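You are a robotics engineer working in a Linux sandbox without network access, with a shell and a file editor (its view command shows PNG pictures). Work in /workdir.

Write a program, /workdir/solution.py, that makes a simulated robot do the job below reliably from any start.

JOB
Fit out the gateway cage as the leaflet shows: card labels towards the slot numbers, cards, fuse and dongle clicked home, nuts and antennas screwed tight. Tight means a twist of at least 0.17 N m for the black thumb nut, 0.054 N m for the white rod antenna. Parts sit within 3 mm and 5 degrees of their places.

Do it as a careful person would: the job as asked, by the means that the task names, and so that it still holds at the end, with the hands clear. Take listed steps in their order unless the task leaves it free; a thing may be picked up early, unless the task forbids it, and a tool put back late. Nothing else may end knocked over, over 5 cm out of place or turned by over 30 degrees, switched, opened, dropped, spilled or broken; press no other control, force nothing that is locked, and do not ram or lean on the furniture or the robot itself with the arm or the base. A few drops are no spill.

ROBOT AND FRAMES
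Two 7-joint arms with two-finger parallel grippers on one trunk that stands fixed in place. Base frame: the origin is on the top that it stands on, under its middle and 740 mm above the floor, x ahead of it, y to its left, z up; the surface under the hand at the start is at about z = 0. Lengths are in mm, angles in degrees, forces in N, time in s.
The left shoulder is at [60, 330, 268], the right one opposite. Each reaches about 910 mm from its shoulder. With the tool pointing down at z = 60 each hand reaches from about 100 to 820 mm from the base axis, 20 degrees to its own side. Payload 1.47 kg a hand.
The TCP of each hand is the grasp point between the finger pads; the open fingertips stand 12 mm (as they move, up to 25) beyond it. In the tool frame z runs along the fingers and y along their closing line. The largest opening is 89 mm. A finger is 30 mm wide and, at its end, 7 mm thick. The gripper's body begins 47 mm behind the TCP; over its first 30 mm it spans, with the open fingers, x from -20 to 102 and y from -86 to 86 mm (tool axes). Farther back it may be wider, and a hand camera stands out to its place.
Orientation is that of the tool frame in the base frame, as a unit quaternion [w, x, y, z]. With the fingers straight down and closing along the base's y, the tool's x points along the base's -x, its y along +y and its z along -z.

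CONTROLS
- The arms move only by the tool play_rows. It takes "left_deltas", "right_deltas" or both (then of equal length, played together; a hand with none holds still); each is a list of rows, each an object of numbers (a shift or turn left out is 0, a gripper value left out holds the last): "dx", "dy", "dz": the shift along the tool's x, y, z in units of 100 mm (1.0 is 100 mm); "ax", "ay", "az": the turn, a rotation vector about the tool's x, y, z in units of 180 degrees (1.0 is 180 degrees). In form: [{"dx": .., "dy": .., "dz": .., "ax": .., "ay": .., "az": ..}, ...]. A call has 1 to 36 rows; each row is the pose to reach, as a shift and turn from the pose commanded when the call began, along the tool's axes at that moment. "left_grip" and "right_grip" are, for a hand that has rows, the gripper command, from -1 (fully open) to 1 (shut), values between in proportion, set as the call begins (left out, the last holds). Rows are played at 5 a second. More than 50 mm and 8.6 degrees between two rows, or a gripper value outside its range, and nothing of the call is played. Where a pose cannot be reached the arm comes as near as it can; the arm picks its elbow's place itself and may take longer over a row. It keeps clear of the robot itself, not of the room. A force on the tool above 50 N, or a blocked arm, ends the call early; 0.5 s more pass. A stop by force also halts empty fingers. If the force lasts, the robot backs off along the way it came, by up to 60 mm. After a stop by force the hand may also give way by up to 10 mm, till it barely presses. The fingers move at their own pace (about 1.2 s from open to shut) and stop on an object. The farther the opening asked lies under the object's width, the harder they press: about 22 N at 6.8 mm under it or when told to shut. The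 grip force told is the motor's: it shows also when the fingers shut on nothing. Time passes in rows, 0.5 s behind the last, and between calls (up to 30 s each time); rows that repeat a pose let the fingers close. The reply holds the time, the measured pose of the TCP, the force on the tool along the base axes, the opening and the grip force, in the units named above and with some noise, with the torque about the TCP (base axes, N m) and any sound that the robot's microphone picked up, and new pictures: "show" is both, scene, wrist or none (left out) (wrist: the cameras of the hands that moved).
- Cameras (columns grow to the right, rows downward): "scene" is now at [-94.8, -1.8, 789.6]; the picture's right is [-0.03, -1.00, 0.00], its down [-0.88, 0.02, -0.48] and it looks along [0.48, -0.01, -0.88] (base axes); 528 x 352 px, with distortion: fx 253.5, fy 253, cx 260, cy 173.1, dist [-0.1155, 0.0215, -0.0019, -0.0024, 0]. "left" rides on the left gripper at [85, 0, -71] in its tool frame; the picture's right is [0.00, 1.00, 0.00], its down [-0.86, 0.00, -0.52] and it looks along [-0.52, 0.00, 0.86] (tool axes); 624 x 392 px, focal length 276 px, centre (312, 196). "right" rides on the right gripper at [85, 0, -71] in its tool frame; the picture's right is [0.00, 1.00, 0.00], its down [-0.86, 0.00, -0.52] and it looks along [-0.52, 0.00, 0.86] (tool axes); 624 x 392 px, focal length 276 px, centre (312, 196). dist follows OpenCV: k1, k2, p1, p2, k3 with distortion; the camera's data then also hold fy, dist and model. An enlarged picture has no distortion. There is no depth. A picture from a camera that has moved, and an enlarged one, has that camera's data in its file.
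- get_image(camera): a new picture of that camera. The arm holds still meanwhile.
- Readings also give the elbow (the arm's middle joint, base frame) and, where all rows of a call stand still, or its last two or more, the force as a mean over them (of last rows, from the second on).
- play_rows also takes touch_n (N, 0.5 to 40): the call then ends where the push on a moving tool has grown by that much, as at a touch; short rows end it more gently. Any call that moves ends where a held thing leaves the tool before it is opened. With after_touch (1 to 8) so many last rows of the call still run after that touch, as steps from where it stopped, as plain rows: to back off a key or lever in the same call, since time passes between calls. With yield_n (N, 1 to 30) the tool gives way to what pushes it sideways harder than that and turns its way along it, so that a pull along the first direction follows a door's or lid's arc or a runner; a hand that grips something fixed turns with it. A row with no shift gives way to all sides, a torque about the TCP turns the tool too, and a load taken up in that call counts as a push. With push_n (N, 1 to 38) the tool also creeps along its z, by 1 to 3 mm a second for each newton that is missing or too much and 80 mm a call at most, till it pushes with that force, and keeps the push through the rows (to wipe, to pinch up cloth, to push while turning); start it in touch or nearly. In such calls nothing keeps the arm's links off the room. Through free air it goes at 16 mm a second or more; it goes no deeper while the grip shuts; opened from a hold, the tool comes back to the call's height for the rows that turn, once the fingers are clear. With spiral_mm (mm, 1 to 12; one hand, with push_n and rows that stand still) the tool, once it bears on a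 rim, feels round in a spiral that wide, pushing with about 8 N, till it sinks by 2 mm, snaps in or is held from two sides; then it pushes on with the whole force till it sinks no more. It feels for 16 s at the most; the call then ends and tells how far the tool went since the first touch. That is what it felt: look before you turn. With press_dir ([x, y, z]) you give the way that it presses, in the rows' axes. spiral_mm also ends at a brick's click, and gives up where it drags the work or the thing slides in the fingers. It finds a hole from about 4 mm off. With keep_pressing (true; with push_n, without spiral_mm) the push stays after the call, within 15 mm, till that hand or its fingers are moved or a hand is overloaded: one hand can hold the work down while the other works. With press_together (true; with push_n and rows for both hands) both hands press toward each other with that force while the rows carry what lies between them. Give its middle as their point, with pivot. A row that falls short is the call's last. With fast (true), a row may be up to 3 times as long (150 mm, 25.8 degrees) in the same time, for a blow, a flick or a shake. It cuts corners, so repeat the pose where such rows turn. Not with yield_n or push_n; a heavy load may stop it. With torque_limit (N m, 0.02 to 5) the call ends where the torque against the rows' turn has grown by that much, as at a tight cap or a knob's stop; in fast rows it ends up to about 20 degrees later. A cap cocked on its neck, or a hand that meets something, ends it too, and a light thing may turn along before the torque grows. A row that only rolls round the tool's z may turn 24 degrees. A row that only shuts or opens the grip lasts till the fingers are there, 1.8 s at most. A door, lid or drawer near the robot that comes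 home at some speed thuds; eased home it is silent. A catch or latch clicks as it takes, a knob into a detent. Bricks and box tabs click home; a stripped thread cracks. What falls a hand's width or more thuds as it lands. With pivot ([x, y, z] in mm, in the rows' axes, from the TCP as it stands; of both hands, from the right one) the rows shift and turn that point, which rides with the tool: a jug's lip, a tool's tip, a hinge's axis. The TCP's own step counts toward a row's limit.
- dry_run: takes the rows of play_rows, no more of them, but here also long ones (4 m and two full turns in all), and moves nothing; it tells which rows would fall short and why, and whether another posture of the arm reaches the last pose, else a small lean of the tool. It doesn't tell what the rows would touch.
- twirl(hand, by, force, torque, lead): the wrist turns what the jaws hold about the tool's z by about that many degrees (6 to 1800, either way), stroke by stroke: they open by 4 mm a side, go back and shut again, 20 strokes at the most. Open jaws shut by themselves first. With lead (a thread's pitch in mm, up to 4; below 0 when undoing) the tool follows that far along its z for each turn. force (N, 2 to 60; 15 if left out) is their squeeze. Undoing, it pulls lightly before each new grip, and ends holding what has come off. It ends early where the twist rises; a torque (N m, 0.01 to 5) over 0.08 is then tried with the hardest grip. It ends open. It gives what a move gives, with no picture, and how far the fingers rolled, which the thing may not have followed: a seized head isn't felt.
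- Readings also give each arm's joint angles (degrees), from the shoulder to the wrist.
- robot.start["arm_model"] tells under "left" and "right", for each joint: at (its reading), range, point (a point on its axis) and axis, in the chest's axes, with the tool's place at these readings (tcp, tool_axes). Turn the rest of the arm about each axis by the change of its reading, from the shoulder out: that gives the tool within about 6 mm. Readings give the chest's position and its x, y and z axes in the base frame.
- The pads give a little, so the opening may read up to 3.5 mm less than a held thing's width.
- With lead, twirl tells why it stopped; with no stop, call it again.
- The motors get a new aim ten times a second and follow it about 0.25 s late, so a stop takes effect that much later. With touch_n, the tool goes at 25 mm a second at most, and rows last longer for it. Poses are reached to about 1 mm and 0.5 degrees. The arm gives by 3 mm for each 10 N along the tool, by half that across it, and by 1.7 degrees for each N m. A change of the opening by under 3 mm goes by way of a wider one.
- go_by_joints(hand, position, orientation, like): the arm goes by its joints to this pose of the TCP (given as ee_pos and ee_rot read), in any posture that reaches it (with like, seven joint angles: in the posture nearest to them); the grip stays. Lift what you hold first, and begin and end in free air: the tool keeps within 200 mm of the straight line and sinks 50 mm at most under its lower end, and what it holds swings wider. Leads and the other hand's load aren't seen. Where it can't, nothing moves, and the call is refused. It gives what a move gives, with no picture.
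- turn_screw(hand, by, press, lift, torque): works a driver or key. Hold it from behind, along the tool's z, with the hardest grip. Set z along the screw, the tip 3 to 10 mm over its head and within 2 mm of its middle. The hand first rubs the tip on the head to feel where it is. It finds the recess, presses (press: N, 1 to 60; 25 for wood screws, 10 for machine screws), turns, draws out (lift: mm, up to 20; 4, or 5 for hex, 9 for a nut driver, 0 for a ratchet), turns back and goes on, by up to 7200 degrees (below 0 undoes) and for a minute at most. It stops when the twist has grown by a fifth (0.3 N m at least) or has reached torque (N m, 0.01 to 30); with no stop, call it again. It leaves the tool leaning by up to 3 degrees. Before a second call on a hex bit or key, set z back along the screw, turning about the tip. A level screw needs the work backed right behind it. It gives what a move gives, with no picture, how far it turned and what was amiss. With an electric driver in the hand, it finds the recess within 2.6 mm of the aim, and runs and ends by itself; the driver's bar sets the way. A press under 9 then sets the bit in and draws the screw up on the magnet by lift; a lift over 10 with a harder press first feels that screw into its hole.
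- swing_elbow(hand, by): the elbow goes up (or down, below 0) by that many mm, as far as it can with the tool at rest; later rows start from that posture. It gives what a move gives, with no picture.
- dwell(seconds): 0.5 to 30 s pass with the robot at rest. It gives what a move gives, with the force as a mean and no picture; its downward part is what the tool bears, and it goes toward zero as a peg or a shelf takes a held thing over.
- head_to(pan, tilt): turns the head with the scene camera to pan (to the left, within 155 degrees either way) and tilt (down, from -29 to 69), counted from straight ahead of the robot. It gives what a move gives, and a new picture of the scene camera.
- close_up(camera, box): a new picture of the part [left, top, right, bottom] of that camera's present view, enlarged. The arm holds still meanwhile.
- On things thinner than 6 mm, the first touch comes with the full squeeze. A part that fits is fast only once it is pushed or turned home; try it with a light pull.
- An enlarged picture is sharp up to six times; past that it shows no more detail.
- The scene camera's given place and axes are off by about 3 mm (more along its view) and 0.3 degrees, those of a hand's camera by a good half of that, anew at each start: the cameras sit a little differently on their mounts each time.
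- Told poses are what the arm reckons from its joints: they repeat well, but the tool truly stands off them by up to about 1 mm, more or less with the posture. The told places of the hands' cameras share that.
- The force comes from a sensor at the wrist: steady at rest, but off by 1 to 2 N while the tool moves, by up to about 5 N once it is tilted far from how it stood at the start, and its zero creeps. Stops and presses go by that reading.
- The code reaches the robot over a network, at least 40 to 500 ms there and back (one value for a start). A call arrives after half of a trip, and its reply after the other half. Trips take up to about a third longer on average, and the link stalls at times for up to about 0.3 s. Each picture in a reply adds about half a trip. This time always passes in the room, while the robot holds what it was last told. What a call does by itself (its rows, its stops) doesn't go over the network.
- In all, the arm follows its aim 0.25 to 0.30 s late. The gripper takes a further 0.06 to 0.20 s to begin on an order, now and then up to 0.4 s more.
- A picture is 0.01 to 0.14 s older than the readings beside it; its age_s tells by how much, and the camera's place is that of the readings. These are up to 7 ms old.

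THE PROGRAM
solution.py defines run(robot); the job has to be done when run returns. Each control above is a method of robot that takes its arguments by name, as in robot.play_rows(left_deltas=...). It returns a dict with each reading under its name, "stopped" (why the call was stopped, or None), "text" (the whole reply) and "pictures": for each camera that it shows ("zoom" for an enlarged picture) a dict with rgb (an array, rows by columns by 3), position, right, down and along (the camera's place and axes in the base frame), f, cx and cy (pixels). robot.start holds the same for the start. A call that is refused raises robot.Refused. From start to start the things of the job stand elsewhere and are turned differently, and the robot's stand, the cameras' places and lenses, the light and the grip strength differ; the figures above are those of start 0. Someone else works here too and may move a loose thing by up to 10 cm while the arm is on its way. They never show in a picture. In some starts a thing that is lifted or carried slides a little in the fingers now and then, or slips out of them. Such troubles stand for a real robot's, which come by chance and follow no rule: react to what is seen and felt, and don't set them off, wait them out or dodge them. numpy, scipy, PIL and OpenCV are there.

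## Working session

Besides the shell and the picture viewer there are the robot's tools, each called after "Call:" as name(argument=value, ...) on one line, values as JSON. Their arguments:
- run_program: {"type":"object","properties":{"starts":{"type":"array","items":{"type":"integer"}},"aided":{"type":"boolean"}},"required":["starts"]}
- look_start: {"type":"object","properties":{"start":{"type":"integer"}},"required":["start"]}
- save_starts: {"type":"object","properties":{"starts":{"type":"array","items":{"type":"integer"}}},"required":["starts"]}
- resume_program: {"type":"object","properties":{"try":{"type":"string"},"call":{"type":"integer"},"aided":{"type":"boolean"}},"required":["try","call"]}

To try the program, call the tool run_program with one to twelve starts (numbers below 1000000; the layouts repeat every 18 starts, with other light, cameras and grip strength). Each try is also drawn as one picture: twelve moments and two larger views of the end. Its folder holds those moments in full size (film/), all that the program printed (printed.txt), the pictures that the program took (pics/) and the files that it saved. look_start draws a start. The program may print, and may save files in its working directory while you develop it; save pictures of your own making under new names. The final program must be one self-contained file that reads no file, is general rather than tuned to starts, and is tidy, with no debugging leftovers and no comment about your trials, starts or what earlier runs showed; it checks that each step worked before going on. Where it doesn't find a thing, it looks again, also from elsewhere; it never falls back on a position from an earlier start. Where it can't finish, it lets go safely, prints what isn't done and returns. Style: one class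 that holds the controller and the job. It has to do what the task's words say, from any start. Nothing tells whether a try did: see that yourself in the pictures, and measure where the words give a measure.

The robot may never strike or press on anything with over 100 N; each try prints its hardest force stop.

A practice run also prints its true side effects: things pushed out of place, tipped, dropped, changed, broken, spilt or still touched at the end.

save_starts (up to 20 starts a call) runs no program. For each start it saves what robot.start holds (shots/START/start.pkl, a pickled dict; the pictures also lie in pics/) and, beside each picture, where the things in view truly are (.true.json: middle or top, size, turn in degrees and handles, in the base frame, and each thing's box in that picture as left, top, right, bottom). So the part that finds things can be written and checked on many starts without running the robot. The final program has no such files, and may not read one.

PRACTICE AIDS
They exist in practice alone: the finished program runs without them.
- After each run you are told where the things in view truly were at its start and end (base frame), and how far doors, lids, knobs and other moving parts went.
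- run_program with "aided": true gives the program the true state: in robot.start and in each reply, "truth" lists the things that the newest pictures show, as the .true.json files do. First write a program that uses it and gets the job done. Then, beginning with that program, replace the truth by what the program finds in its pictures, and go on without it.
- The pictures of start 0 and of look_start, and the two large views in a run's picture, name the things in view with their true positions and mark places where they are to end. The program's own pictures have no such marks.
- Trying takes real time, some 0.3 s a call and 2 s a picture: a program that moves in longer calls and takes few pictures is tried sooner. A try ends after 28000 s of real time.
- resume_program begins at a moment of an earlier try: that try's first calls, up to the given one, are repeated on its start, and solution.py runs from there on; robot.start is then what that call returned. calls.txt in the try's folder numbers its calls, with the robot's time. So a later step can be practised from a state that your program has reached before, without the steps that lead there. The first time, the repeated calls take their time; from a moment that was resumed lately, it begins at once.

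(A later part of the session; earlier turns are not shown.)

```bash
            index = index[np.argsort((cost + np.minimum(family.final, HANDOVER + family.shared))[index])[:500]]
            for spare in (14, 6) if len(index) else ():
                opening = min(family.width + spare, WIDE_OPEN)
                swept = joined([hand_boxes(family.width)[:5:4], hand_boxes(opening), moved(shift(z=-25), hand_boxes(opening))])
                room = gap(moved(tools[index], swept), others, 5)
                rows += [Record(pose=family.poses[i], width=family.width, opening=opening, final=family.final[i],
                                shared=family.shared[i], cost=cost[i] + (5 - clear) ** 2 + 14 - spare)
                         for i, clear in zip(index, room) if clear > 0.7]
        return rows

    def pick_options(self, thing):
        """Ways to pick a thing up with either hand, best first; a handover adds to the cost."""
        grasps, found = self.free_grasps(thing), []
        for hand in HANDS if grasps else ():
            onward = np.array([HANDOVER + grasp.shared for grasp in grasps])
            direct = sorted((i for i, grasp in enumerate(grasps) if grasp.final < np.inf),
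                            key=lambda i: grasps[i].cost + grasps[i].final)[:120]
            for width in {grasps[i].width for i in direct}:
                alike = [i for i in direct if grasps[i].width == width]
                cost = self.fitting_cost(hand, thing, np.array([grasps[i].pose for i in alike]), width)
                onward[alike] = np.minimum(onward[alike], cost + [grasps[i].final for i in alike])
            tools = thing.pose @ np.array([grasp.pose for grasp in grasps])
            penalty = onward + [grasp.cost for grasp in grasps]
            for failed in thing.failed:
                penalty += 40 * np.exp(-np.add(*apart(failed, tools)) / 15)
            before = tools @ shift(z=-STANDOFF)
            chains = np.stack([shift(z=CRUISE + 35 - before[:, Z, 3]) @ before, tools,
                               shift(z=CRUISE - foot(thing.shape, thing.pose)) @ tools], 1)
            for option in itertools.islice(self.options(hand, chains, penalty, hand_boxes(45)), 40):
                option.grasp = grasps[option.index]
                found.append(option)
        return sorted(found, key=lambda option: option.cost)

    def pick_up(self, thing):
        """Finds a thing, grasps it and lifts it clear; gives the hand that holds it."""
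        views = self.locate(thing)
        for option in self.pick_options(thing)[::8]:
            hand, grasp = option.hand, option.grasp
            self.park(OTHER[hand])
            self.grip(hand, grasp.opening)
            if self.travel(hand, option.joints[0]):
                break
        else:
            raise RuntimeError(f"there is no way to grasp the {thing.name}")
        self.insist(self.glide(hand, thing.pose @ grasp.pose @ shift(z=-STANDOFF), pace=10, touch_n=8))
        self.last_look(hand, thing, views)
        thing.failed.append(thing.pose @ grasp.pose)
        self.seize(hand, thing, grasp)
        self.insist(self.glide(hand, shift(z=40) @ self.tool(hand), pace=6))
        self.rise(hand)
        self.check_hold(hand)
        thing.failed.pop()
        return hand

    def last_look(self, hand, thing, views):
        """Makes sure, from just before a grasp, that the thing is still where the views showed it."""
        view = self.view_thing(hand, thing)
        thing.pose = self.judge(thing, views + [view], (3, 3, 3, 3, 3, 3), (2, 1, 0.5)).pose
        result = self.judge(thing, [view], (0.5, 0.5, 0.5, 0.5, 0.5, 0.5), (1, 0.5, 0.3))
        if result.total > 30 and result.score < 0.3:
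            raise RuntimeError(f"the {thing.name} has moved")
        thing.pose = result.pose

    def seize(self, hand, thing, grasp):
        goal = thing.pose @ grasp.pose
        self.insist(self.glide(hand, goal @ shift(z=8 - STANDOFF), touch_n=8))
        if self.glide(hand, goal, pace=4, touch_n=6)["stopped"]:
            if apart(self.tool(hand), goal)[0] > 2.5:
                self.glide(hand, self.tool(hand) @ shift(z=-STANDOFF))
                raise RuntimeError(f"the fingers met something beside the {thing.name}")
            self.glide(hand, self.tool(hand) @ shift(z=-2.5))
        self.grip(hand, 0)
        if not -4.5 < self.opening(hand) - grasp.width < 2.5:
            self.grip(hand, grasp.opening)
            self.glide(hand, self.tool(hand) @ shift(z=-STANDOFF))
            raise RuntimeError(f"the fingers missed the {thing.name}")
        self.held[hand] = Record(thing=thing, mount=inv(grasp.pose), width=grasp.width, view=None)

    def let_go(self, hand, back):
        """Opens the fingers a little and draws them back along themselves."""
        held, self.held[hand] = self.held[hand], None
        self.grip(hand, held.width + 9)
        self.insist(self.glide(hand, self.tool(hand) @ shift(z=-back), pace=10))

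    def check_hold(self, hand):
        """Sees how a thing now sits in the fingers."""
        held = self.held[hand]
        thing = held.thing
        thing.pose = self.tool(hand) @ held.mount
        held.view = self.view_thing(hand, thing, 6)
        tool, others = self.tool(hand), self.surroundings(part="opaque")
        proof, pads = evidence(thing.shape, [held.view]), shift(z=fingertip(held.width) - 8)

        def attempt(slide, scales):
            mount = pads @ slide @ inv(pads) @ held.mount
            return fit(thing.shape, tool @ mount, proof, others, HOLD_SLACK, scales, 1500, frame=inv(mount) @ pads)

        best = attempt(np.eye(4), (1.5, 0.7, 0.3, 0.2))
        if best.score < 0.55:
            slides = [shift(z=z) @ turn(Y, angle) for z in (0, 5) for angle in (0, -8, 8, -18, 18, -30, 30)]
            best = max([best] + [attempt(slide, (4, 2, 1, 0.5, 0.2)) for slide in slides], key=lambda result: result.score)
        if best.score < 0.3:
            raise RuntimeError(f"the {thing.name} isn't in the fingers as it should be")
        held.mount, thing.pose = inv(tool) @ best.pose, best.pose

    def ready_to_fit(self, hand):
        held = self.held[hand]
        steep = -held.mount[Z, Z] > np.cos(np.radians(20 if held.thing.kind in ("nut", "antenna") else 52))
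        return steep and self.fitting_cost(hand, held.thing, inv(held.mount)[None], held.width)[0] < np.inf

    def second_grasps(self, giver):
        """The best grasps that a held thing leaves free for the other hand."""
        held, rows = self.held[giver], []
        first = moved(inv(held.mount), joined([hand_boxes(held.width), finger_boxes(min(held.width + 9, WIDE_OPEN))]))
        for family in grasp_families(held.thing.kind):
            opening = min(family.width + 10, WIDE_OPEN)
            cost = family.cost + np.minimum(family.final, HANDOVER + family.shared)
            index = np.flatnonzero(family.poses[:, :3, Z] @ held.mount[Z, :3] < 0.55)
            index = index[np.argsort(cost[index])[:200]]
            room = gap(moved(family.poses[index], hand_boxes(opening)), first, 3)
            rows += [Record(pose=family.poses[i], width=family.width, opening=opening, cost=cost[i] + 3 * (3 - clear))
                     for i, clear in zip(index, room) if clear > 1]
        return sorted(rows, key=lambda row: row.cost)[:6]

    def meetings(self, giver):
        """Yields postures in which both hands can be at the held thing, low over a clear part of the table."""
        taker, held, grasps = OTHER[giver], self.held[giver], self.second_grasps(giver)
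        fixed = joined([self.surroundings(), CLUTTER])
        spots = np.array([shift(x, y, z) for x in (220, 290, 360, 430) for y in range(-200, 201, 100) for z in (190, 250)])
        over_cage = 120 - gap(moved(spots, boxes((-1, 1, -1, 1, -300, 0))), moved(self.cage.pose, CAGE.solid), 120)
        aims = np.array([turn(Z, heading + (-90 if giver == "left" else 90)) @ turn(Y, 90 + dip) @ turn(Z, roll)
                         for heading in (-35, 0, 35) for dip in (25, 45, 65) for roll in range(0, 360, 30)])
        tools = (spots[:, None] @ aims).reshape(-1, 4, 4)
        cost = self.postures(giver, tools)[1].min(-1) + np.repeat(0.2 * over_cage + 0.1 * spots[:, Z, 3], len(aims))
        cost[lowest_point(moved(tools, self.load_boxes(giver))) < CRUISE - 8] = np.inf
        index = np.argsort(cost)[:1500]
        takes = (tools[index] @ held.mount)[:, None] @ np.array([grasp.pose for grasp in grasps]).reshape(-1, 4, 4)
        cost = cost[index, None] + self.postures(taker, takes)[1].min(-1) + [grasp.cost for grasp in grasps]
        for flat in np.argsort(cost, axis=None)[:min(np.isfinite(cost).sum(), 300)]:
            i, k = np.unravel_index(flat, cost.shape)
            give, take = tools[index[i]], takes[i, k]
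            giving = next(self.options(giver, np.array([[give, give @ shift(z=-60)]])), None)
            if giving:
                around = joined([fixed, self.arm_boxes(giver, giving.joints[0])[0]])
                chain = np.array([[take @ shift(z=-50), take]])
                taking = next(self.options(taker, chain, 0, hand_boxes(grasps[k].opening), around), None)
                if taking:
                    yield giving, taking, grasps[k]

    def hand_over(self, giver):
        """Passes a thing to the other hand, in a better grasp; gives that hand."""
        taker, thing = OTHER[giver], self.held[giver].thing
        for giving, taking, grasp in itertools.islice(self.meetings(giver), 0, 20, 5):
            if self.travel(giver, giving.joints[0]):
                self.grip(taker, grasp.opening)
                if self.travel(taker, taking.joints[0]):
                    break
        else:
            raise RuntimeError(f"the hands can't meet at the {thing.name}")
        self.check_hold(giver)
        self.insist(self.glide(taker, thing.pose @ grasp.pose @ shift(z=-STANDOFF), touch_n=8))
        self.last_look(taker, thing, [self.held[giver].view])
        self.seize(taker, thing, grasp)
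        self.let_go(giver, 60)
        self.park(giver)
        self.check_hold(taker)
        return taker
E
python - <<'E'
def sub(f,a,b):
    s=open(f).read(); assert a in s,a; open(f,'w').write(s.replace(a,b))
f='/workdir/src/07_views.py'
sub(f,'most=700, prior=None):','most=700, frame=np.eye(4)):')
sub(f,'''    slack is how far it may stand from prior along and about its own axes (mm, degrees).
    """
    prior = pose if prior is None else prior
    stiffness = np.diag(1 / (np.array(slack, float) * np.repeat([1, np.pi / 180], 3)) ** 2)
''','''    slack is how far it may move along and about the axes of a frame within it (mm, degrees).
    """
    prior, axes = pose, frame[:3, :3].T
    strain = np.block([[axes, np.cross(frame[:3, 3], axes)], [np.zeros((3, 3)), np.degrees(axes)]]) / np.c_[list(slack)]
    stiffness = strain.T @ strain
''')
sub('/workdir/src/10_class.py','pose=None, fitted=False','pose=None, fitted=False, failed=[]')
sub('/workdir/src/10_class.py','SURE, FAIR','''STANDOFF = 35.0             # from where the fingers go straight in to a grasp
HANDOVER = 45.0             # what a handover costs beside a posture's strain
HOLD_SLACK = (2, 0.3, 2, 0.7, 5, 2)
SURE, FAIR''')
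E
cat > src/50_fitting.py <<'E'

    # ------------------------------------------------------------ fitting the parts

    def nearest_seat(self, thing):
        """A thing's seat, turned the way that is nearest to how the thing now stands."""
        seat = self.seat_of(thing)
        if thing.kind in ROUND:
            local = inv(seat) @ thing.pose
            return seat @ turn(Z, np.degrees(np.arctan2(local[Y, X] - local[X, Y], local[X, X] + local[Y, Y])))
        seats = seat @ like_turns(thing.kind)
        return seats[apart(thing.pose, seats)[1].argmin()]

    def height(self, hand):
        """How high the held thing stands over its seat."""
        held = self.held[hand]
        return (inv(self.seat_of(held.thing)) @ self.tool(hand) @ held.mount)[Z, 3]

    def tool_for(self, hand, height, offset=(0, 0)):
        """The tool's pose that holds the thing at a height over its seat."""
        held = self.held[hand]
        held.thing.pose = self.tool(hand) @ held.mount
        return self.nearest_seat(held.thing) @ shift(*offset, height) @ inv(held.mount)

    def move_cage(self, pose):
        change = pose @ inv(self.cage.pose)
        for thing in self.things:
            if thing.fitted or thing is self.cage:
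                thing.pose = change @ thing.pose

    def sight_seat(self, hand, thing):
        """Sees anew where the cage, and the card that takes the thing, stand."""
        in_hand = moved(self.tool(hand), self.load_boxes(hand))
        for target in [self.cage] + [thing.host] * (thing.host is not self.cage):
            view = self.view_thing(hand, target)
            view.blockers = joined([view.blockers, in_hand[len(hand_boxes(0)):] + [0, 0, 0, 0, 1]])
            loose = 3 if target is self.cage else 0.5
            result = self.judge(target, [view], (loose, loose, 0.3, 0.05, 0.05, loose), (min(loose, 2), 0.6, 0.3, 0.2))
            if result.score < 0.35:
                raise RuntimeError(f"the {target.name} isn't where it was")
            if target is self.cage:
                self.move_cage(result.pose)
            target.pose = result.pose

    def bring_over(self, hand):
        """Carries the held thing to just over its seat, and lines it up by sight."""
        held = self.held[hand]
        thing = held.thing
        tools = self.seat_of(thing) @ like_turns(thing.kind) @ inv(held.mount)
        room = gap(moved(tools, hand_boxes(held.width + 9)), self.surroundings(), 4)
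        lift = CRUISE + 10 * thing.kind.endswith("antenna") - lowest_point(moved(tools, self.load_boxes(hand)))
        if not self.take_up(self.options(hand, np.stack([shift(z=lift) @ tools, tools], 1), 10 * (4 - room))):
            raise RuntimeError(f"there is no way to the seat of the {thing.name}")
        for _ in range(5):
            self.check_hold(hand)
            self.sight_seat(hand, thing)
            goal = self.tool_for(hand, ENTRY.get(thing.kind, 68.1) + 4)
            distance, angle = apart(self.tool(hand), goal)
            self.insist(self.glide(hand, goal, pace=8, rest=2, touch_n=8))
            if distance < 1 and angle < 1:
                return

    def insert(self, hand):
        thing = self.held[hand].thing
        entry = ENTRY.get(thing.kind, 68.1)
        self.glide(hand, self.tool_for(hand, entry - 12), pace=1.5, touch_n=5)
        self.say(f"h {self.height(hand):.1f}")
        if self.height(hand) > entry - 5:
            raise SystemExit
        self.glide(hand, self.tool_for(hand, 0), pace=4, touch_n=8)
        self.say(f"h {self.height(hand):.1f}")
        for _ in range(8):
            self.glide(hand, shift(z=-1.5) @ self.tool(hand), rest=2)
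            self.say(f"h {self.height(hand):.1f}")
            if self.force(hand)[Z] > 28:
                break
        self.let_go(hand, 30)
        thing.pose, thing.fitted = self.seat_of(thing), True
        self.rise(hand)
        result = self.judge(thing, [self.view_thing(hand, thing)], (1, 1, 3, 1, 1, 1), (2, 1, 0.5, 0.3))
        self.say(f"seated {untwist(inv(thing.pose) @ result.pose).round(2)}")

    def work(self):
        self.size_up_room()
        for hand in HANDS:
            self.grip(hand, 0)
        self.take_stock()
        for thing in self.steps[:9]:
            self.say(thing.name)
            hand = self.pick_up(thing)
            while not self.ready_to_fit(hand):
                hand = self.hand_over(hand)
            self.bring_over(hand)
            self.insert(hand)


def run(robot):
    CageFitter(robot).work()
E
cat > dev/debug.py <<'E'


# ======== development only
import os, pickle, time, traceback
cv2.setNumThreads(1)
np.set_printoptions(precision=1, suppress=True, linewidth=200)
DEG = np.array([1, 1, 1, 57.3, 57.3, 57.3])
def _overlay(v, shape, pose, others):
    im = (255 * (v.rgb / 255.) ** .8).astype(np.uint8)
    i, P, m = outline(shape, pose, v.eye, joined([others, v.blockers]))
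    for u in project(v, placed(pose, P))[0]:
        if abs(u).max() < 3000: cv2.circle(im, (int(u[0] * 16), int(u[1] * 16)), 12, (255, 0, 255), -1, cv2.LINE_AA, 4)
    return im
class Debug(CageFitter):
    n = 0
    def log(s, *a):
        with open('log.txt', 'a') as f: print(s.n, '%.0f' % s.state['time'], *a, file=f)
    def say(s, t): s.log('SAY', t)
    def call(s, control, **k):
        s.n += 1
        try: r = super().call(control, **k)
        except s.robot.Refused as e: s.log('REFUSED', control, e); raise
        h = k.get('hand') or ('left' if 'left_deltas' in k else 'right' if 'right_deltas' in k else None)
        extra = [l for l in r['text'].split('\n') if l and not l.startswith(('time', 'left_', 'right_', 'chest', 'head'))]
        if h:
            a = {x: y for x, y in k.items() if x not in ('hand', 'position', 'orientation', 'like') and 'deltas' not in x}
            d = np.array(list(k[h + '_deltas'][-1].values())) * [100, 100, 100, 180, 180, 180] if control == 'play_rows' else s.joints(h).round()
            s.log(' .', control[:4], h[0], d, a, '@', s.tool(h)[:3, 3], 'F', s.force(h), 'w', s.state[h + '_gripper_width'], s.state[h + '_finger_force'], 'Tz', s.state[h + '_torque'][2], '|', r['stopped'] or '', extra)
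        elif any('ound' in l for l in extra): s.log(' .', control, extra)
        return r
    def view_of(s, shot):
        v = super().view_of(shot); v.rgb = shot.picture['rgb']; return v
    def draw(s, tag, views, thing, pose):
        os.makedirs('dbg', exist_ok=True)
        if views: cv2.imwrite('dbg/%04d_%s_%s.jpg' % (s.n, tag, thing.kind[:3]), np.hstack([_overlay(v, thing.shape, pose, s.surroundings(thing, part='opaque')) for v in views[-3:]])[..., ::-1])
    def judge(s, thing, views, slack, scales):
        r = super().judge(thing, views, slack, scales)
        s.log('JUDGE', thing.name, len(views), 'merit %.2f score %.2f n %d' % (r.merit, r.score, r.total), 'at', placed(r.pose, thing.shape.centre[None])[0], 'up %.2f' % r.pose[2, 2], 'moved', untwist(inv(thing.pose) @ r.pose) * DEG)
        s.draw('j%d' % len(views), views, thing, r.pose); return r
    def check_hold(s, hand):
        held = s.held[hand]; m = held.mount
        try: super().check_hold(hand)
        finally:
            r = fit(held.thing.shape, s.tool(hand) @ held.mount, evidence(held.thing.shape, [held.view]), s.surroundings(part='opaque'), (.001,) * 6, (.2,), 1500)
            s.log('HOLD', held.thing.name, 'score %.2f n %d' % (r.score, r.total), 'change(tool)', untwist(shift(z=-16) @ held.mount @ inv(m) @ shift(z=16)) * DEG); s.draw('hold', [held.view], held.thing, r.pose)
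    def calibrate(s, hand):
        super().calibrate(hand); s.log('CAL', hand, (untwist(s.arms[hand].camera_error) * DEG * 10), s.cage.pose[:3, 3])
    def dump(s):
        d = {k: v for k, v in vars(s).items() if k not in ('robot', 'state')}
        d['start0'] = s.robot.start; d['st'] = {k: v for k, v in s.state.items() if k != 'pictures'}
        pickle.dump(d, open('state%04d.pkl' % s.n, 'wb')); s.log('DUMP cpu %.0f' % time.process_time())
    def pick_up(s, thing):
        s.dump(); return super().pick_up(thing)
    def pick_options(s, thing):
        o = super().pick_options(thing)
        s.log('PICK', thing.name, len(o), *([o[0].hand, 'cost %.0f' % o[0].cost, 'w', o[0].grasp.width, o[0].grasp.opening, (o[0].grasp.pose @ shift(z=fingertip(o[0].grasp.width)))[:3, 3], o[0].grasp.pose[:3, 2], o[0].joints[1]] if o else []))
        return o
RESUME = None
def run(robot):
    if RESUME:
        d = pickle.load(open(RESUME, 'rb')); now = dict(robot.start); robot.start.update(d.pop('start0'))
        job = Debug(robot); job.state = {**d.pop('st'), **now}; vars(job).update(d)
        job.size_up_room = job.take_stock = lambda: None
    else: job = Debug(robot)
    try: job.work()
    except BaseException: job.log(traceback.format_exc()); print(traceback.format_exc()[-300:])
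    job.dump()
E
cat > mk.py <<'E'
import glob,sys
s=''.join(open(f).read() for f in sorted(glob.glob('/workdir/src/*.py')))
if 'final' not in sys.argv:
    s=s.replace('import functools','import os; os.environ["OPENBLAS_NUM_THREADS"]="1"\nimport functools',1)+open('/workdir/dev/debug.py').read()
    if len(sys.argv)>1: s=s.replace('RESUME = None','RESUME = %r'%('/workdir/'+sys.argv[1]))
open('/workdir/solution.py','w').write(s); compile(s,'solution.py','exec'); print(len(s.split('\n')),'lines')
E
python mk.py
cat > dev/mock2.py <<'E'
"""kinematic check of the planning with true poses"""
import sys,os,pickle,time
sys.path.insert(0,'/workdir')
from solution import *
class Mock:
    class Refused(Exception): pass
    def __init__(s,n): s.start=pickle.load(open(f'/workdir/shots/{n}/start.pkl','rb'))
    def go_by_joints(s,hand,position,orientation,like):
        return {hand+'_ee_pos':position,hand+'_ee_rot':orientation,hand+'_joint angles':like,'stopped':None}
RM=pickle.load(open('/workdir/data/room.pkl','rb'))
import solution
def setup(n):
    J=CageFitter(Mock(n)); lo,hi,L=RM[n]
    solution.table_corners=lambda p:np.array([lo,hi]); solution.leaflet_pose=lambda *a:L; solution.straightened=lambda p:p
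    J.robot.head_to=lambda **k:{'pictures':{'scene':0}}; J.size_up_room()
    G=pickle.load(open(f'/workdir/data/gt{n}.pkl','rb'))
    for t in J.things:
        for i,g in enumerate(G):
            if g[0]==t.kind: t.pose=G.pop(i)[1]; break
    ox,oy=round((lo[0]+50)/50)*50,round((lo[1]+756)/50)*50
    J.trays[0].pose=shift(356+ox,225+oy)@turn(Z,-90);J.trays[1].pose=shift(356+ox,-345+oy)@turn(Z,-90)
    b=J.steps[9]; b.pose=shift(z=11.5)@levelled(b.pose)
    return J
def put(J,h,q):
    p=J.link_poses(h,q)[-1]; J.state.update(J.robot.go_by_joints(h,p[:3,3],np.roll(Rotation.from_matrix(p[:3,:3]).as_quat(),1),q))
if __name__=='__main__':
  for n in map(int,sys.argv[1:]):
    J=setup(n); out=[]; t0=time.time()
    for t in J.steps:
        if t.pose is None: continue
        try:
            O=J.pick_options(t)
            for o in O[::8]:
                J.park(OTHER[o.hand]); J.state[o.hand+'_gripper_width']=o.grasp.opening
                if J.travel(o.hand,o.joints[0]): break
            else: raise RuntimeError('NOPICK%d/%d'%(len(O),len(J.free_grasps(t))))
            h=o.hand; put(J,h,o.joints[2]); J.held[h]=Record(thing=t,mount=inv(o.grasp.pose),width=o.grasp.width); J.state[h+'_gripper_width']=o.grasp.width; tag=h[0]+'%.0f'%o.cost
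            while not J.ready_to_fit(h):
                if len(tag)>18: raise RuntimeError('LOOP')
                for a,b,g in itertools.islice(J.meetings(h),0,20,5):
                    J.state[b.hand+'_gripper_width']=g.opening
                    if J.travel(h,a.joints[0]) and J.travel(b.hand,b.joints[0]): break
                else: raise RuntimeError('NOMEET')
                put(J,h,a.joints[1]);put(J,b.hand,b.joints[1]);J.held[h]=None;J.held[b.hand]=Record(thing=t,mount=inv(g.pose),width=g.width);J.park(h);h=b.hand;tag+='>%.0f'%(a.cost+b.cost)
            J.check_hold=lambda h:1/0
            try: J.bring_over(h)
            except ZeroDivisionError: pass
        except RuntimeError as e: tag='!!%s %s'%(e,middle_of(t).round())
        out.append(t.kind[:3]+':'+tag); J.held=dict.fromkeys(HANDS); t.pose=J.seat_of(t); t.fitted=True
    print(n,' '.join(out),'t%.0f'%(time.time()-t0),flush=True)
E
cd dev; (timeout 500 python mock2.py 0 2 6 9 & timeout 500 python mock2.py 1 13 10 15; wait)
```

```text
1606 lines
0 fan:r22 fil:r27 gre:l76>14 red:r20 bla:l45 yel:l21 ora:l20 blu:l70>14 gre:r23 loc:r39 nut:l30 nut:r162 fus:r15 don:r41 ant:l16 ant:l17 t29
1 fan:r18 fil:r25 gre:l121>10 red:l70>8 bla:r85>12 yel:l73>13 ora:l19 blu:l20 gre:r141>16 loc:r61 nut:l29 nut:l29 fus:!!NOMEET [ 359. -300.    7.] don:r33 ant:l143 ant:!!NOMEET [ 286. -415.   36.] t33
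2 fan:!!the right arm can't get out of the way [ 268. -608.   44.] fil:!!LOOP [ 408. -520.   48.] gre:r116>11 red:r73>19 bla:l73>12 yel:!!LOOP [643. 118.   8.] ora:l90>34 blu:l24 gre:l24 loc:r51 nut:l23 nut:l29 fus:l23 don:r43 ant:l143 ant:!!NOMEET [ 286. -415.   36.] t31
13 fan:r30 fil:r32 gre:r100>11 red:l77>7 bla:!!NOMEET [153. -28.   8.] yel:!!NOMEET [434. 588.  29.] ora:l24 blu:l32 gre:l121>12 loc:!!LOOP [265. 525.  16.] nut:l170 nut:l35 fus:l22 don:l21 ant:r16 ant:l16 t27
10 fan:r21 fil:r26 gre:!!NOPICK0/100 [  66. -180.    8.] red:r74>7 bla:r23 yel:r70>13 ora:l70>15 blu:r86>14 gre:l85>12 loc:r39 nut:l26 nut:l22 fus:r33 don:r41 ant:l16 t17
6 fan:l51 fil:r32 gre:r53 red:l88>9 bla:!!NOPICK0/8 [  42. -470.    6.] yel:l27 ora:!!NOMEET [ 153. -119.    7.] blu:l20 gre:!!NOMEET [138.  95.  10.] loc:!!LOOP [215.  75.  16.] nut:r40 nut:!!there is no way to the seat of the nut 2 [451.   8.   5.] fus:r27 don:r44 ant:!!NOMEET [ 236. -415.   35.] ant:!!NOMEET [ 237. -465.   35.] t36
15 fan:l37 fil:r26 gre:l78>9 red:!!NOPICK0/88 [147. 481.   8.] bla:r81>15 yel:l79>16 ora:l20 blu:!!NOPICK0/0 [251. 234.   8.] gre:!!NOPICK0/0 [476. 195.   8.] loc:!!LOOP [264. 425.  16.] nut:l161 nut:r27 fus:r15 don:l16 ant:l14 ant:l14 t23
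9 fan:r89 fil:r25 gre:l72>17 red:l22 bla:l69>11 yel:l22 ora:r78>7 blu:r73>14 gre:l21 loc:r66 nut:r26 nut:r154 fus:r21 don:r33 ant:l143 ant:!!NOMEET [ 286. -415.   36.] t24
```

```bash
cd /workdir && wc -l src/* && cat mk.py
```

```text
  183 src/00_head.py
   79 src/05_shapes.py
   52 src/06_things.py
  216 src/07_views.py
  203 src/08_search.py
   83 src/09_grasps.py
   47 src/10_class.py
  227 src/20_motion.py
  161 src/30_looking.py
  189 src/40_handling.py
   97 src/50_fitting.py
 1537 total
import glob,sys
s=''.join(open(f).read() for f in sorted(glob.glob('/workdir/src/*.py')))
if 'final' not in sys.argv:
    s=s.replace('import functools','import os; os.environ["OPENBLAS_NUM_THREADS"]="1"\nimport functools',1)+open('/workdir/dev/debug.py').read()
    if len(sys.argv)>1: s=s.replace('RESUME = None','RESUME = %r'%('/workdir/'+sys.argv[1]))
open('/workdir/solution.py','w').write(s); compile(s,'solution.py','exec'); print(len(s.split('\n')),'lines')
```

```bash
cd /workdir && cat src/00_head.py src/05_shapes.py src/06_things.py
```

```text
"""Fits out the gateway cage: fan, filter, seven cards, lock bar, nuts, fuse, dongle, antennas.

Every thing has a model of boxes and cylinders. The models are fitted to the edges in the hand
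cameras' pictures, and the same models keep hands and arms clear of the room and of each other.
Poses are 4 x 4 matrices in the base frame (mm); angles are in degrees.
"""
import functools
import itertools
from types import SimpleNamespace as Record

import cv2
import numpy as np
from scipy.sparse.csgraph import dijkstra
from scipy.spatial import cKDTree
from scipy.spatial.transform import Rotation

X, Y, Z = 0, 1, 2
HANDS = ("left", "right")
OTHER = {"left": "right", "right": "left"}


# ---------------------------------------------------------------- geometry

def shift(x=0.0, y=0.0, z=0.0):
    x, y, z = np.broadcast_arrays(x, y, z)
    pose = np.tile(np.eye(4), x.shape + (1, 1))
    pose[..., :3, 3] = np.stack([x, y, z], -1)
    return pose


def turn(axis, degrees):
    angle = np.radians(degrees)
    i, j = (axis + 1) % 3, (axis + 2) % 3
    pose = np.tile(np.eye(4), np.shape(angle) + (1, 1))
    pose[..., i, i] = pose[..., j, j] = np.cos(angle)
    pose[..., j, i] = np.sin(angle)
    pose[..., i, j] = -np.sin(angle)
    return pose


def twist(step):
    """The pose of a shift and a rotation vector (radians)."""
    step = np.asarray(step, float)
    pose = shift(*np.moveaxis(step[..., :3], -1, 0))
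    pose[..., :3, :3] = Rotation.from_rotvec(step[..., 3:]).as_matrix()
    return pose


def untwist(pose):
    return np.concatenate([pose[..., :3, 3], Rotation.from_matrix(pose[..., :3, :3]).as_rotvec()], -1)


def inv(pose):
    return np.linalg.inv(pose)


def norm(vectors):
    return np.linalg.norm(vectors, axis=-1)


def unit(vectors):
    return vectors / np.maximum(norm(vectors), 1e-9)[..., None]


def dot(a, b):
    return np.einsum("...i,...i->...", a, b)


def rotated(pose, vectors):
    return vectors @ np.swapaxes(pose[..., :3, :3], -1, -2)


def placed(pose, points):
    return rotated(pose, points) + pose[..., None, :3, 3]


def apart(a, b):
    """Distance and angle between two poses."""
    step = untwist(inv(a) @ b)
    return norm(step[..., :3]), np.degrees(norm(step[..., 3:]))


def boxes(*spans):
    """Boxes from (x0, x1, y0, y1, z0, z1); each is 3 x 5: three axes, centre, half size."""
    spans = np.array(spans, float).reshape(-1, 3, 2)
    out = np.zeros((len(spans), 3, 5))
    out[..., :3] = np.eye(3)
    out[..., 3] = spans.mean(-1)
    out[..., 4] = abs(spans[..., 1] - spans[..., 0]) / 2
    return out


def moved(pose, solid):
    out = pose[..., None, :3, :3] @ solid
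    out[..., 3] += pose[..., None, :3, 3]
    out[..., 4] = solid[..., 4]
    return out


def joined(solids):
    return np.concatenate(list(solids) or [boxes()], -3)


def gap(many, fixed, reach=30.0):
    """Clearance, capped at reach, between each set of boxes in many and the fixed boxes."""
    fixed = np.broadcast_to(fixed, (len(many),) + fixed.shape[-3:])
    wide_a, wide_b = (dot(abs(s[..., :3]), s[..., None, :, 4]) for s in (many, fixed))
    near = True
    for axis in (X, Y, Z):
        offset = abs(many[:, :, None, axis, 3] - fixed[:, None, :, axis, 3])
        near = near & (offset < wide_a[:, :, None, axis] + wide_b[:, None, :, axis] + reach)
    which, i, j = np.nonzero(near)
    a, b = many[which, i], fixed[which, j]
    relative = np.swapaxes(a[..., :3], 1, 2) @ np.concatenate([b[..., :3], b[..., 3:4] - a[..., 3:4]], -1)
    r, t, half_a, half_b = relative[..., :3], relative[..., 3], a[..., 4], b[..., 4]
    size, nxt, prv = abs(r), [1, 2, 0], [2, 0, 1]
    faces_a = abs(t) - half_a - dot(size, half_b[:, None])
    faces_b = abs((t[:, None] @ r)[:, 0]) - half_b - (half_a[:, None] @ size)[:, 0]
    edges = (abs(t[:, prv, None] * r[:, nxt] - t[:, nxt, None] * r[:, prv])
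             - half_a[:, nxt, None] * size[:, prv] - half_a[:, prv, None] * size[:, nxt]
             - half_b[:, None, nxt] * size[..., prv] - half_b[:, None, prv] * size[..., nxt])
    edges = np.where(size < 0.999, edges / np.sqrt(np.maximum(1 - r * r, 1e-6)), -np.inf)
    out = np.full(len(many), float(reach))
    np.minimum.at(out, which, np.concatenate([faces_a, faces_b, edges.reshape(-1, 9)], 1).max(1))
    return out


def hidden(eye, points, solid):
    """Whether a box lies between the eye and each of the points."""
    if not len(solid):
        return np.zeros(points.shape[:-1], bool)
    axes = np.swapaxes(solid[..., :3], 1, 2)
    start = dot(axes, (eye - solid[..., 3])[:, None]).T.astype(np.float32)
    half = solid[..., 4].T.astype(np.float32)
    rays = (points - eye).astype(np.float32)
    enter, leave = 0.0, 1.0
    for axis in (X, Y, Z):
        pace = 1 / (rays @ axes[:, axis].T.astype(np.float32) + np.float32(1e-12))
        middle, spread = -start[axis] * pace, half[axis] * abs(pace)
        enter, leave = np.maximum(enter, middle - spread), np.minimum(leave, middle + spread)
    return (enter < leave).any(-1)


# ---------------------------------------------------------------- the robot's own shape

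JOINT_AXES = (Z, Y, Z, Y, Z, Y, Z)
JOINT_OFFSETS = np.array([[0, 0, 0], [0, 0, 0], [0, 0, 293], [52.5, 0, 0],
                          [-77.5, 0, 342.5], [0, 0, 0], [-76, 0, 97]])
FLANGE_TO_TCP = shift(z=149.8) @ turn(Z, 180)
LINKS = (boxes((-62, 62, -125, 125, -70, 62)),
         boxes((-55, 55, -120, 120, 0, 130), (-55, 55, -65, 65, 130, 220)),
         boxes((-50, 102, -90, 90, -80, 50)),
         boxes((-115, 45, -95, 95, -45, 90), (-122, -33, -48, 48, 90, 230)),
         boxes((-42, 42, -80, 80, -120, 42)),
         boxes((-118, 40, -45, 45, -45, 45), (-118, -35, -42, 42, 45, 97)))
COLUMN = boxes((-66, 66, -66, 66, -268, -70), (-125, -60, -35, 35, -268, -200))
MAST = boxes((-130, 30, -40, 40, 0, 900), (-52, 52, -52, 52, 0, 90), (-40, 72, -36, 36, 90, 200))
PARKED = {"left": np.array([8.0, -32, 0, 72, 0, 115, 0]), "right": np.array([-25.0, -32, 0, 72, 0, 115, 0])}
HAND_CAMERA = shift(85, 0, -71) @ turn(Y, -31.15) @ turn(Z, 90)
WIDE_OPEN = 89.0
CLUTTER = boxes((-100, 900, -1200, 1200, 0, 105))
CRUISE = 125.0


def fingertip(opening):
    """How far the fingertips stand beyond the TCP; the fingers swing on 55 mm links."""
    return np.sqrt(55.0 ** 2 - (opening / 2 - 9) ** 2) - 30.5


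def finger_boxes(opening):
    y, tip = opening / 2, fingertip(opening)
    knuckle = 56 + 0.34 * opening
    one = boxes((-16, 16, y, y + 7, tip - 42, tip), (-9, 9, y + 7, y + 14, tip - 42, tip - 10),
                (-16, 16, y + 2, y + 20, tip - 66, tip - 40), (-10, 10, y + 18, knuckle, -90, tip - 47))
    return joined([one, moved(turn(Z, 180), one)])


def hand_boxes(opening):
    return joined([finger_boxes(opening),
                   boxes((-27, 27, -55, 55, -80, -46), (-38, 38, -54, 54, -150, -80),
                         (-62, -35, -22, 22, -122, -79), (70, 112, -15, 15, -101, -63),
                         (35, 90, -8, 8, -130, -85))])


# ---------------------------------------------------------------- models of the things

# Ranges of hue, saturation and brightness.
PALETTE = {"red": (-14, 13, 0.33, 1, 25, 300), "orange": (15, 34, 0.4, 1, 45, 300), "brown": (14, 34, 0.22, 1, 30, 215),
           "yellow": (39, 62, 0.45, 1, 50, 300), "gold": (35, 72, 0.27, 1, 50, 300),
           "olive": (28, 64, 0.11, 0.75, 20, 185), "green": (100, 158, 0.18, 1, 15, 300),
           "blue": (205.5, 228, 0.38, 1, 30, 300), "purple": (248, 290, 0.22, 1, 25, 300),
           "black": (-30, 330, 0, 1, 0, 55), "white": (-30, 330, 0, 0.14, 168, 400),
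           "metal": (-30, 330, 0, 0.14, 145, 400), "grey": (-30, 330, 0, 0.14, 40, 175)}
COLOURS = list(PALETTE)
BLACK, WHITE, METAL, GREY = (COLOURS.index(name) for name in ("black", "white", "metal", "grey"))


def block(colour, x, y, z, rounded=0.0, solid=True):
    """A box; a single number stands for a span as far to both sides."""
    spans = np.array([(-s, s) if np.isscalar(s) else sorted(s) for s in (x, y, z)], float)
    return Record(colour=colour, spans=spans, rounded=rounded, solid=solid, rod=False)


def rod(colour, radius, z, x=0.0, y=0.0, solid=True):
    """A cylinder along z."""
    spans = np.array([(x - radius, x + radius), (y - radius, y + radius), z], float)
    return Record(colour=colour, spans=spans, rounded=0.0, solid=solid, rod=True)


def spread(half, step):
    count = int(2 * half / step + 0.41)
    return half * (2 * np.arange(count) + 1 - count) / max(count, 1)


def piece_edges(piece, step):
    """Points along a piece's edges: place, direction, both face normals, radius of rounding."""
    centre, half, axes = piece.spans.mean(1), np.diff(piece.spans)[:, 0] / 2, np.eye(3)
    if piece.rod:
        for angle in spread(np.pi, min(step / round(half[X] + 0.21), 0.8)):
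            radial = np.array([np.cos(angle), np.sin(angle), 0])
            for end in (axes[Z], -axes[Z])[:1 + (half[Z] > 1.2)]:
                yield centre + half[X] * radial + half[Z] * end, np.cross(end, radial), end, radial, 0.0
        for along, sign in itertools.product(spread(half[Z], step), (-1, 1)):
            yield centre + along * axes[Z], sign * axes[Z], np.zeros(3), np.zeros(3), half[X]
        return
    half = half - piece.rounded
    for k, first, second in itertools.product((X, Y, Z), (-1, 1), (-1, 1)):
        a, b = first * axes[(k + 1) % 3], second * axes[(k + 2) % 3]
        for along in spread(half[k], step):
            yield centre + (a + b) * half + along * axes[k], np.cross(a, b), a, b, piece.rounded


def piece_faces(piece, step):
    """Points on a piece's faces with their normals."""
    centre, half, axes = piece.spans.mean(1), np.diff(piece.spans)[:, 0] / 2, np.eye(3)
    for k, sign in itertools.product((X, Y, Z), (-1, 1)):
        i, j = (k + 1) % 3, (k + 2) % 3
        for a, b in itertools.product(*[spread(h, min(step, max(2 * h, 3))) for h in half[[i, j]]]):
            point, normal = sign * half[k] * axes[k] + a * axes[i] + b * axes[j], sign * axes[k]
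            if piece.rod and k != Z:
                normal = unit(point * [1, 1, 0])
                point = half[X] * normal + point * axes[Z]
            if not (piece.rod and k == Z and np.hypot(a, b) > 0.9 * half[X]):
                yield centre + point, normal


def model(step, *pieces):
    """Edge points, face points and boxes of a thing; pieces with no colour are only in the way."""
    seen = [piece for piece in pieces if piece.colour]
    edges = [(*edge, COLOURS.index(piece.colour)) for piece in seen for edge in piece_edges(piece, step)]
    faces = [(*face, COLOURS.index(piece.colour)) for piece in seen for face in piece_faces(piece, 2 * step)]
    bodies = [piece for piece in pieces if piece.solid]
    solid = boxes(*[piece.spans for piece in bodies])
    opaque = solid.copy()
    for box, piece in zip(opaque, bodies):
        box[:, 4] = box[:, 4] * ([0.7, 0.7, 1] if piece.rod else 1) - 0.3 - 0.35 * piece.rounded
    low, high = (solid[..., 3] - solid[..., 4]).min(0), (solid[..., 3] + solid[..., 4]).max(0)
    return Record(edges=Record(**dict(zip(("point", "along", "face_a", "face_b", "radius", "colour"),
                                          map(np.array, zip(*edges))))),
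                  faces=Record(**dict(zip(("point", "normal", "colour"), map(np.array, zip(*faces))))),
                  solid=solid, opaque=opaque, centre=(low + high) / 2, radius=norm(high - low) / 2)



SLOTS = -51.0 + 24 * np.arange(7)
CAGE_TOP = 78.0
STUDS = ((-114.5, -47.0), (114.5, -47.0))
SOCKET_Y = 40.0
SIDES = (-1, 1)
GUIDES = [(-111.5, -104), (-64.2, -54.1), (96.1, 111.5)] + [(x + 3.1, x + 20.9) for x in SLOTS[:-1]]
CAGE = model(4, *[block("metal", (s * 111.5, s * 118.3), 61.5, (2.9, CAGE_TOP)) for s in SIDES],
             *[block("metal", 111.5, (s * 50.6, s * 58.2), (2.9, CAGE_TOP)) for s in SIDES],
             *[rod("metal", 2.4, (CAGE_TOP, 101.6), *stud) for stud in STUDS],
             block("metal", 111.5, 61.1, (1.5, 2.9)), block("green", (-64.9, 106.9), 44.6, (9, 10.4)),
             *[block("red", span, (s * 46.3, s * 50.6), (77.9, CAGE_TOP), solid=False)
               for s in SIDES for span in GUIDES],
             *[block("white", (x + s * 1.55, x + s * 4.25), 38.8, (16.5, 16.6), solid=False)
               for s in SIDES for x in SLOTS])


def card(colour, board, *fittings):
    """A card; its origin is the middle of the underside of its plate, its label is towards -y."""
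    return model(2, block(colour, 11.5, 55.9, (0, 2.4)), block(colour, 6.2, 15, (0, 20), rounded=2),
                 block(board, 0.8, 50, (-68.1, 0)), block("gold", (0.85, 0.9), 35.7, (-67.7, -62), solid=False),
                 *fittings)


AERIAL_SOCKET = (rod("gold", 4.8, (2.4, 5.5), y=SOCKET_Y), rod("gold", 2.8, (4, 10.8), y=SOCKET_Y),
                 rod("gold", 1.9, (11, 12.5), y=SOCKET_Y))
SHAPES = {
    "cage": CAGE,
    "tray": model(6, *[block("grey", (s * 117.5, s * 120), 125, (0, 9)) for s in SIDES],
                  *[block("grey", 120, (s * 122.5, s * 125), (0, 9)) for s in SIDES],
                  block("grey", 117.5, 122.5, (0, 4)),
                  *[block("grey", 93.3, wall, (4, 34)) for wall in ((-2, 5.7), (98.7, 106.5))]),
    "fan": model(2, block("metal", 11.5, 56, (0, 2.4)), block("metal", 6.1, 15, (0, 19.8), rounded=2),
                 block("black", 10.6, 49.9, (-68, 0))),
    "filter": model(2, block("white", 4.6, 15, (-4, 20), rounded=1.5), block("white", 4.6, 50, (-68, -0.5))),
    "red card": card("red", "green", rod("black", 6.9, (2.4, 12.3), y=SOCKET_Y)),
    "green card": card("green", "green", *[rod("white", 1.65, (2.4, 3), x, y, solid=False)
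                                           for x in (-4, 4) for y in (28, 36, 44)]),
    "yellow card": card("yellow", "olive", *AERIAL_SOCKET),
    "black card": card("black", "blue", block("white", 4.6, (SOCKET_Y - 8.3, SOCKET_Y + 8.3), (2.4, 11.5))),
    "blue card": card("blue", "blue", block("white", 8, (32, 46), (2.4, 3.4))),
    "orange card": card("orange", "olive", *AERIAL_SOCKET),
    "lock bar": model(2, block("metal", 121.7, 7.2, (0, 8.6)),
                      *[rod("metal", 2.7, (8.5, 8.6), x, solid=False) for x, _ in STUDS]),
    "nut": model(1.5, rod("black", 11.9, (1, 17)), rod("black", 3.3, (16.9, 17), solid=False), rod(None, 6, (0, 2))),
    "fuse": model(1.5, rod("brown", 7, (11.1, 32.8)), rod("brown", 6, (33, 34)), rod("metal", 3, (0.4, 11))),
    "dongle": model(1.5, block("purple", 4.5, 9, (9.2, 44), rounded=1.5), block("metal", 2.3, 6, (0, 9.2))),
    "antenna": model(1.5, rod("white", 6.3, (10, 61.8)), rod("white", 5, (62, 64)), rod("gold", 6.3, (0.6, 10))),
}
LEAFLET = model(8, block("white", (0, 308), 210, (-3, 0)), block(None, (60, 308), 210, (-40, -3)))
LEAFLET_SLOPE = 54.0
```

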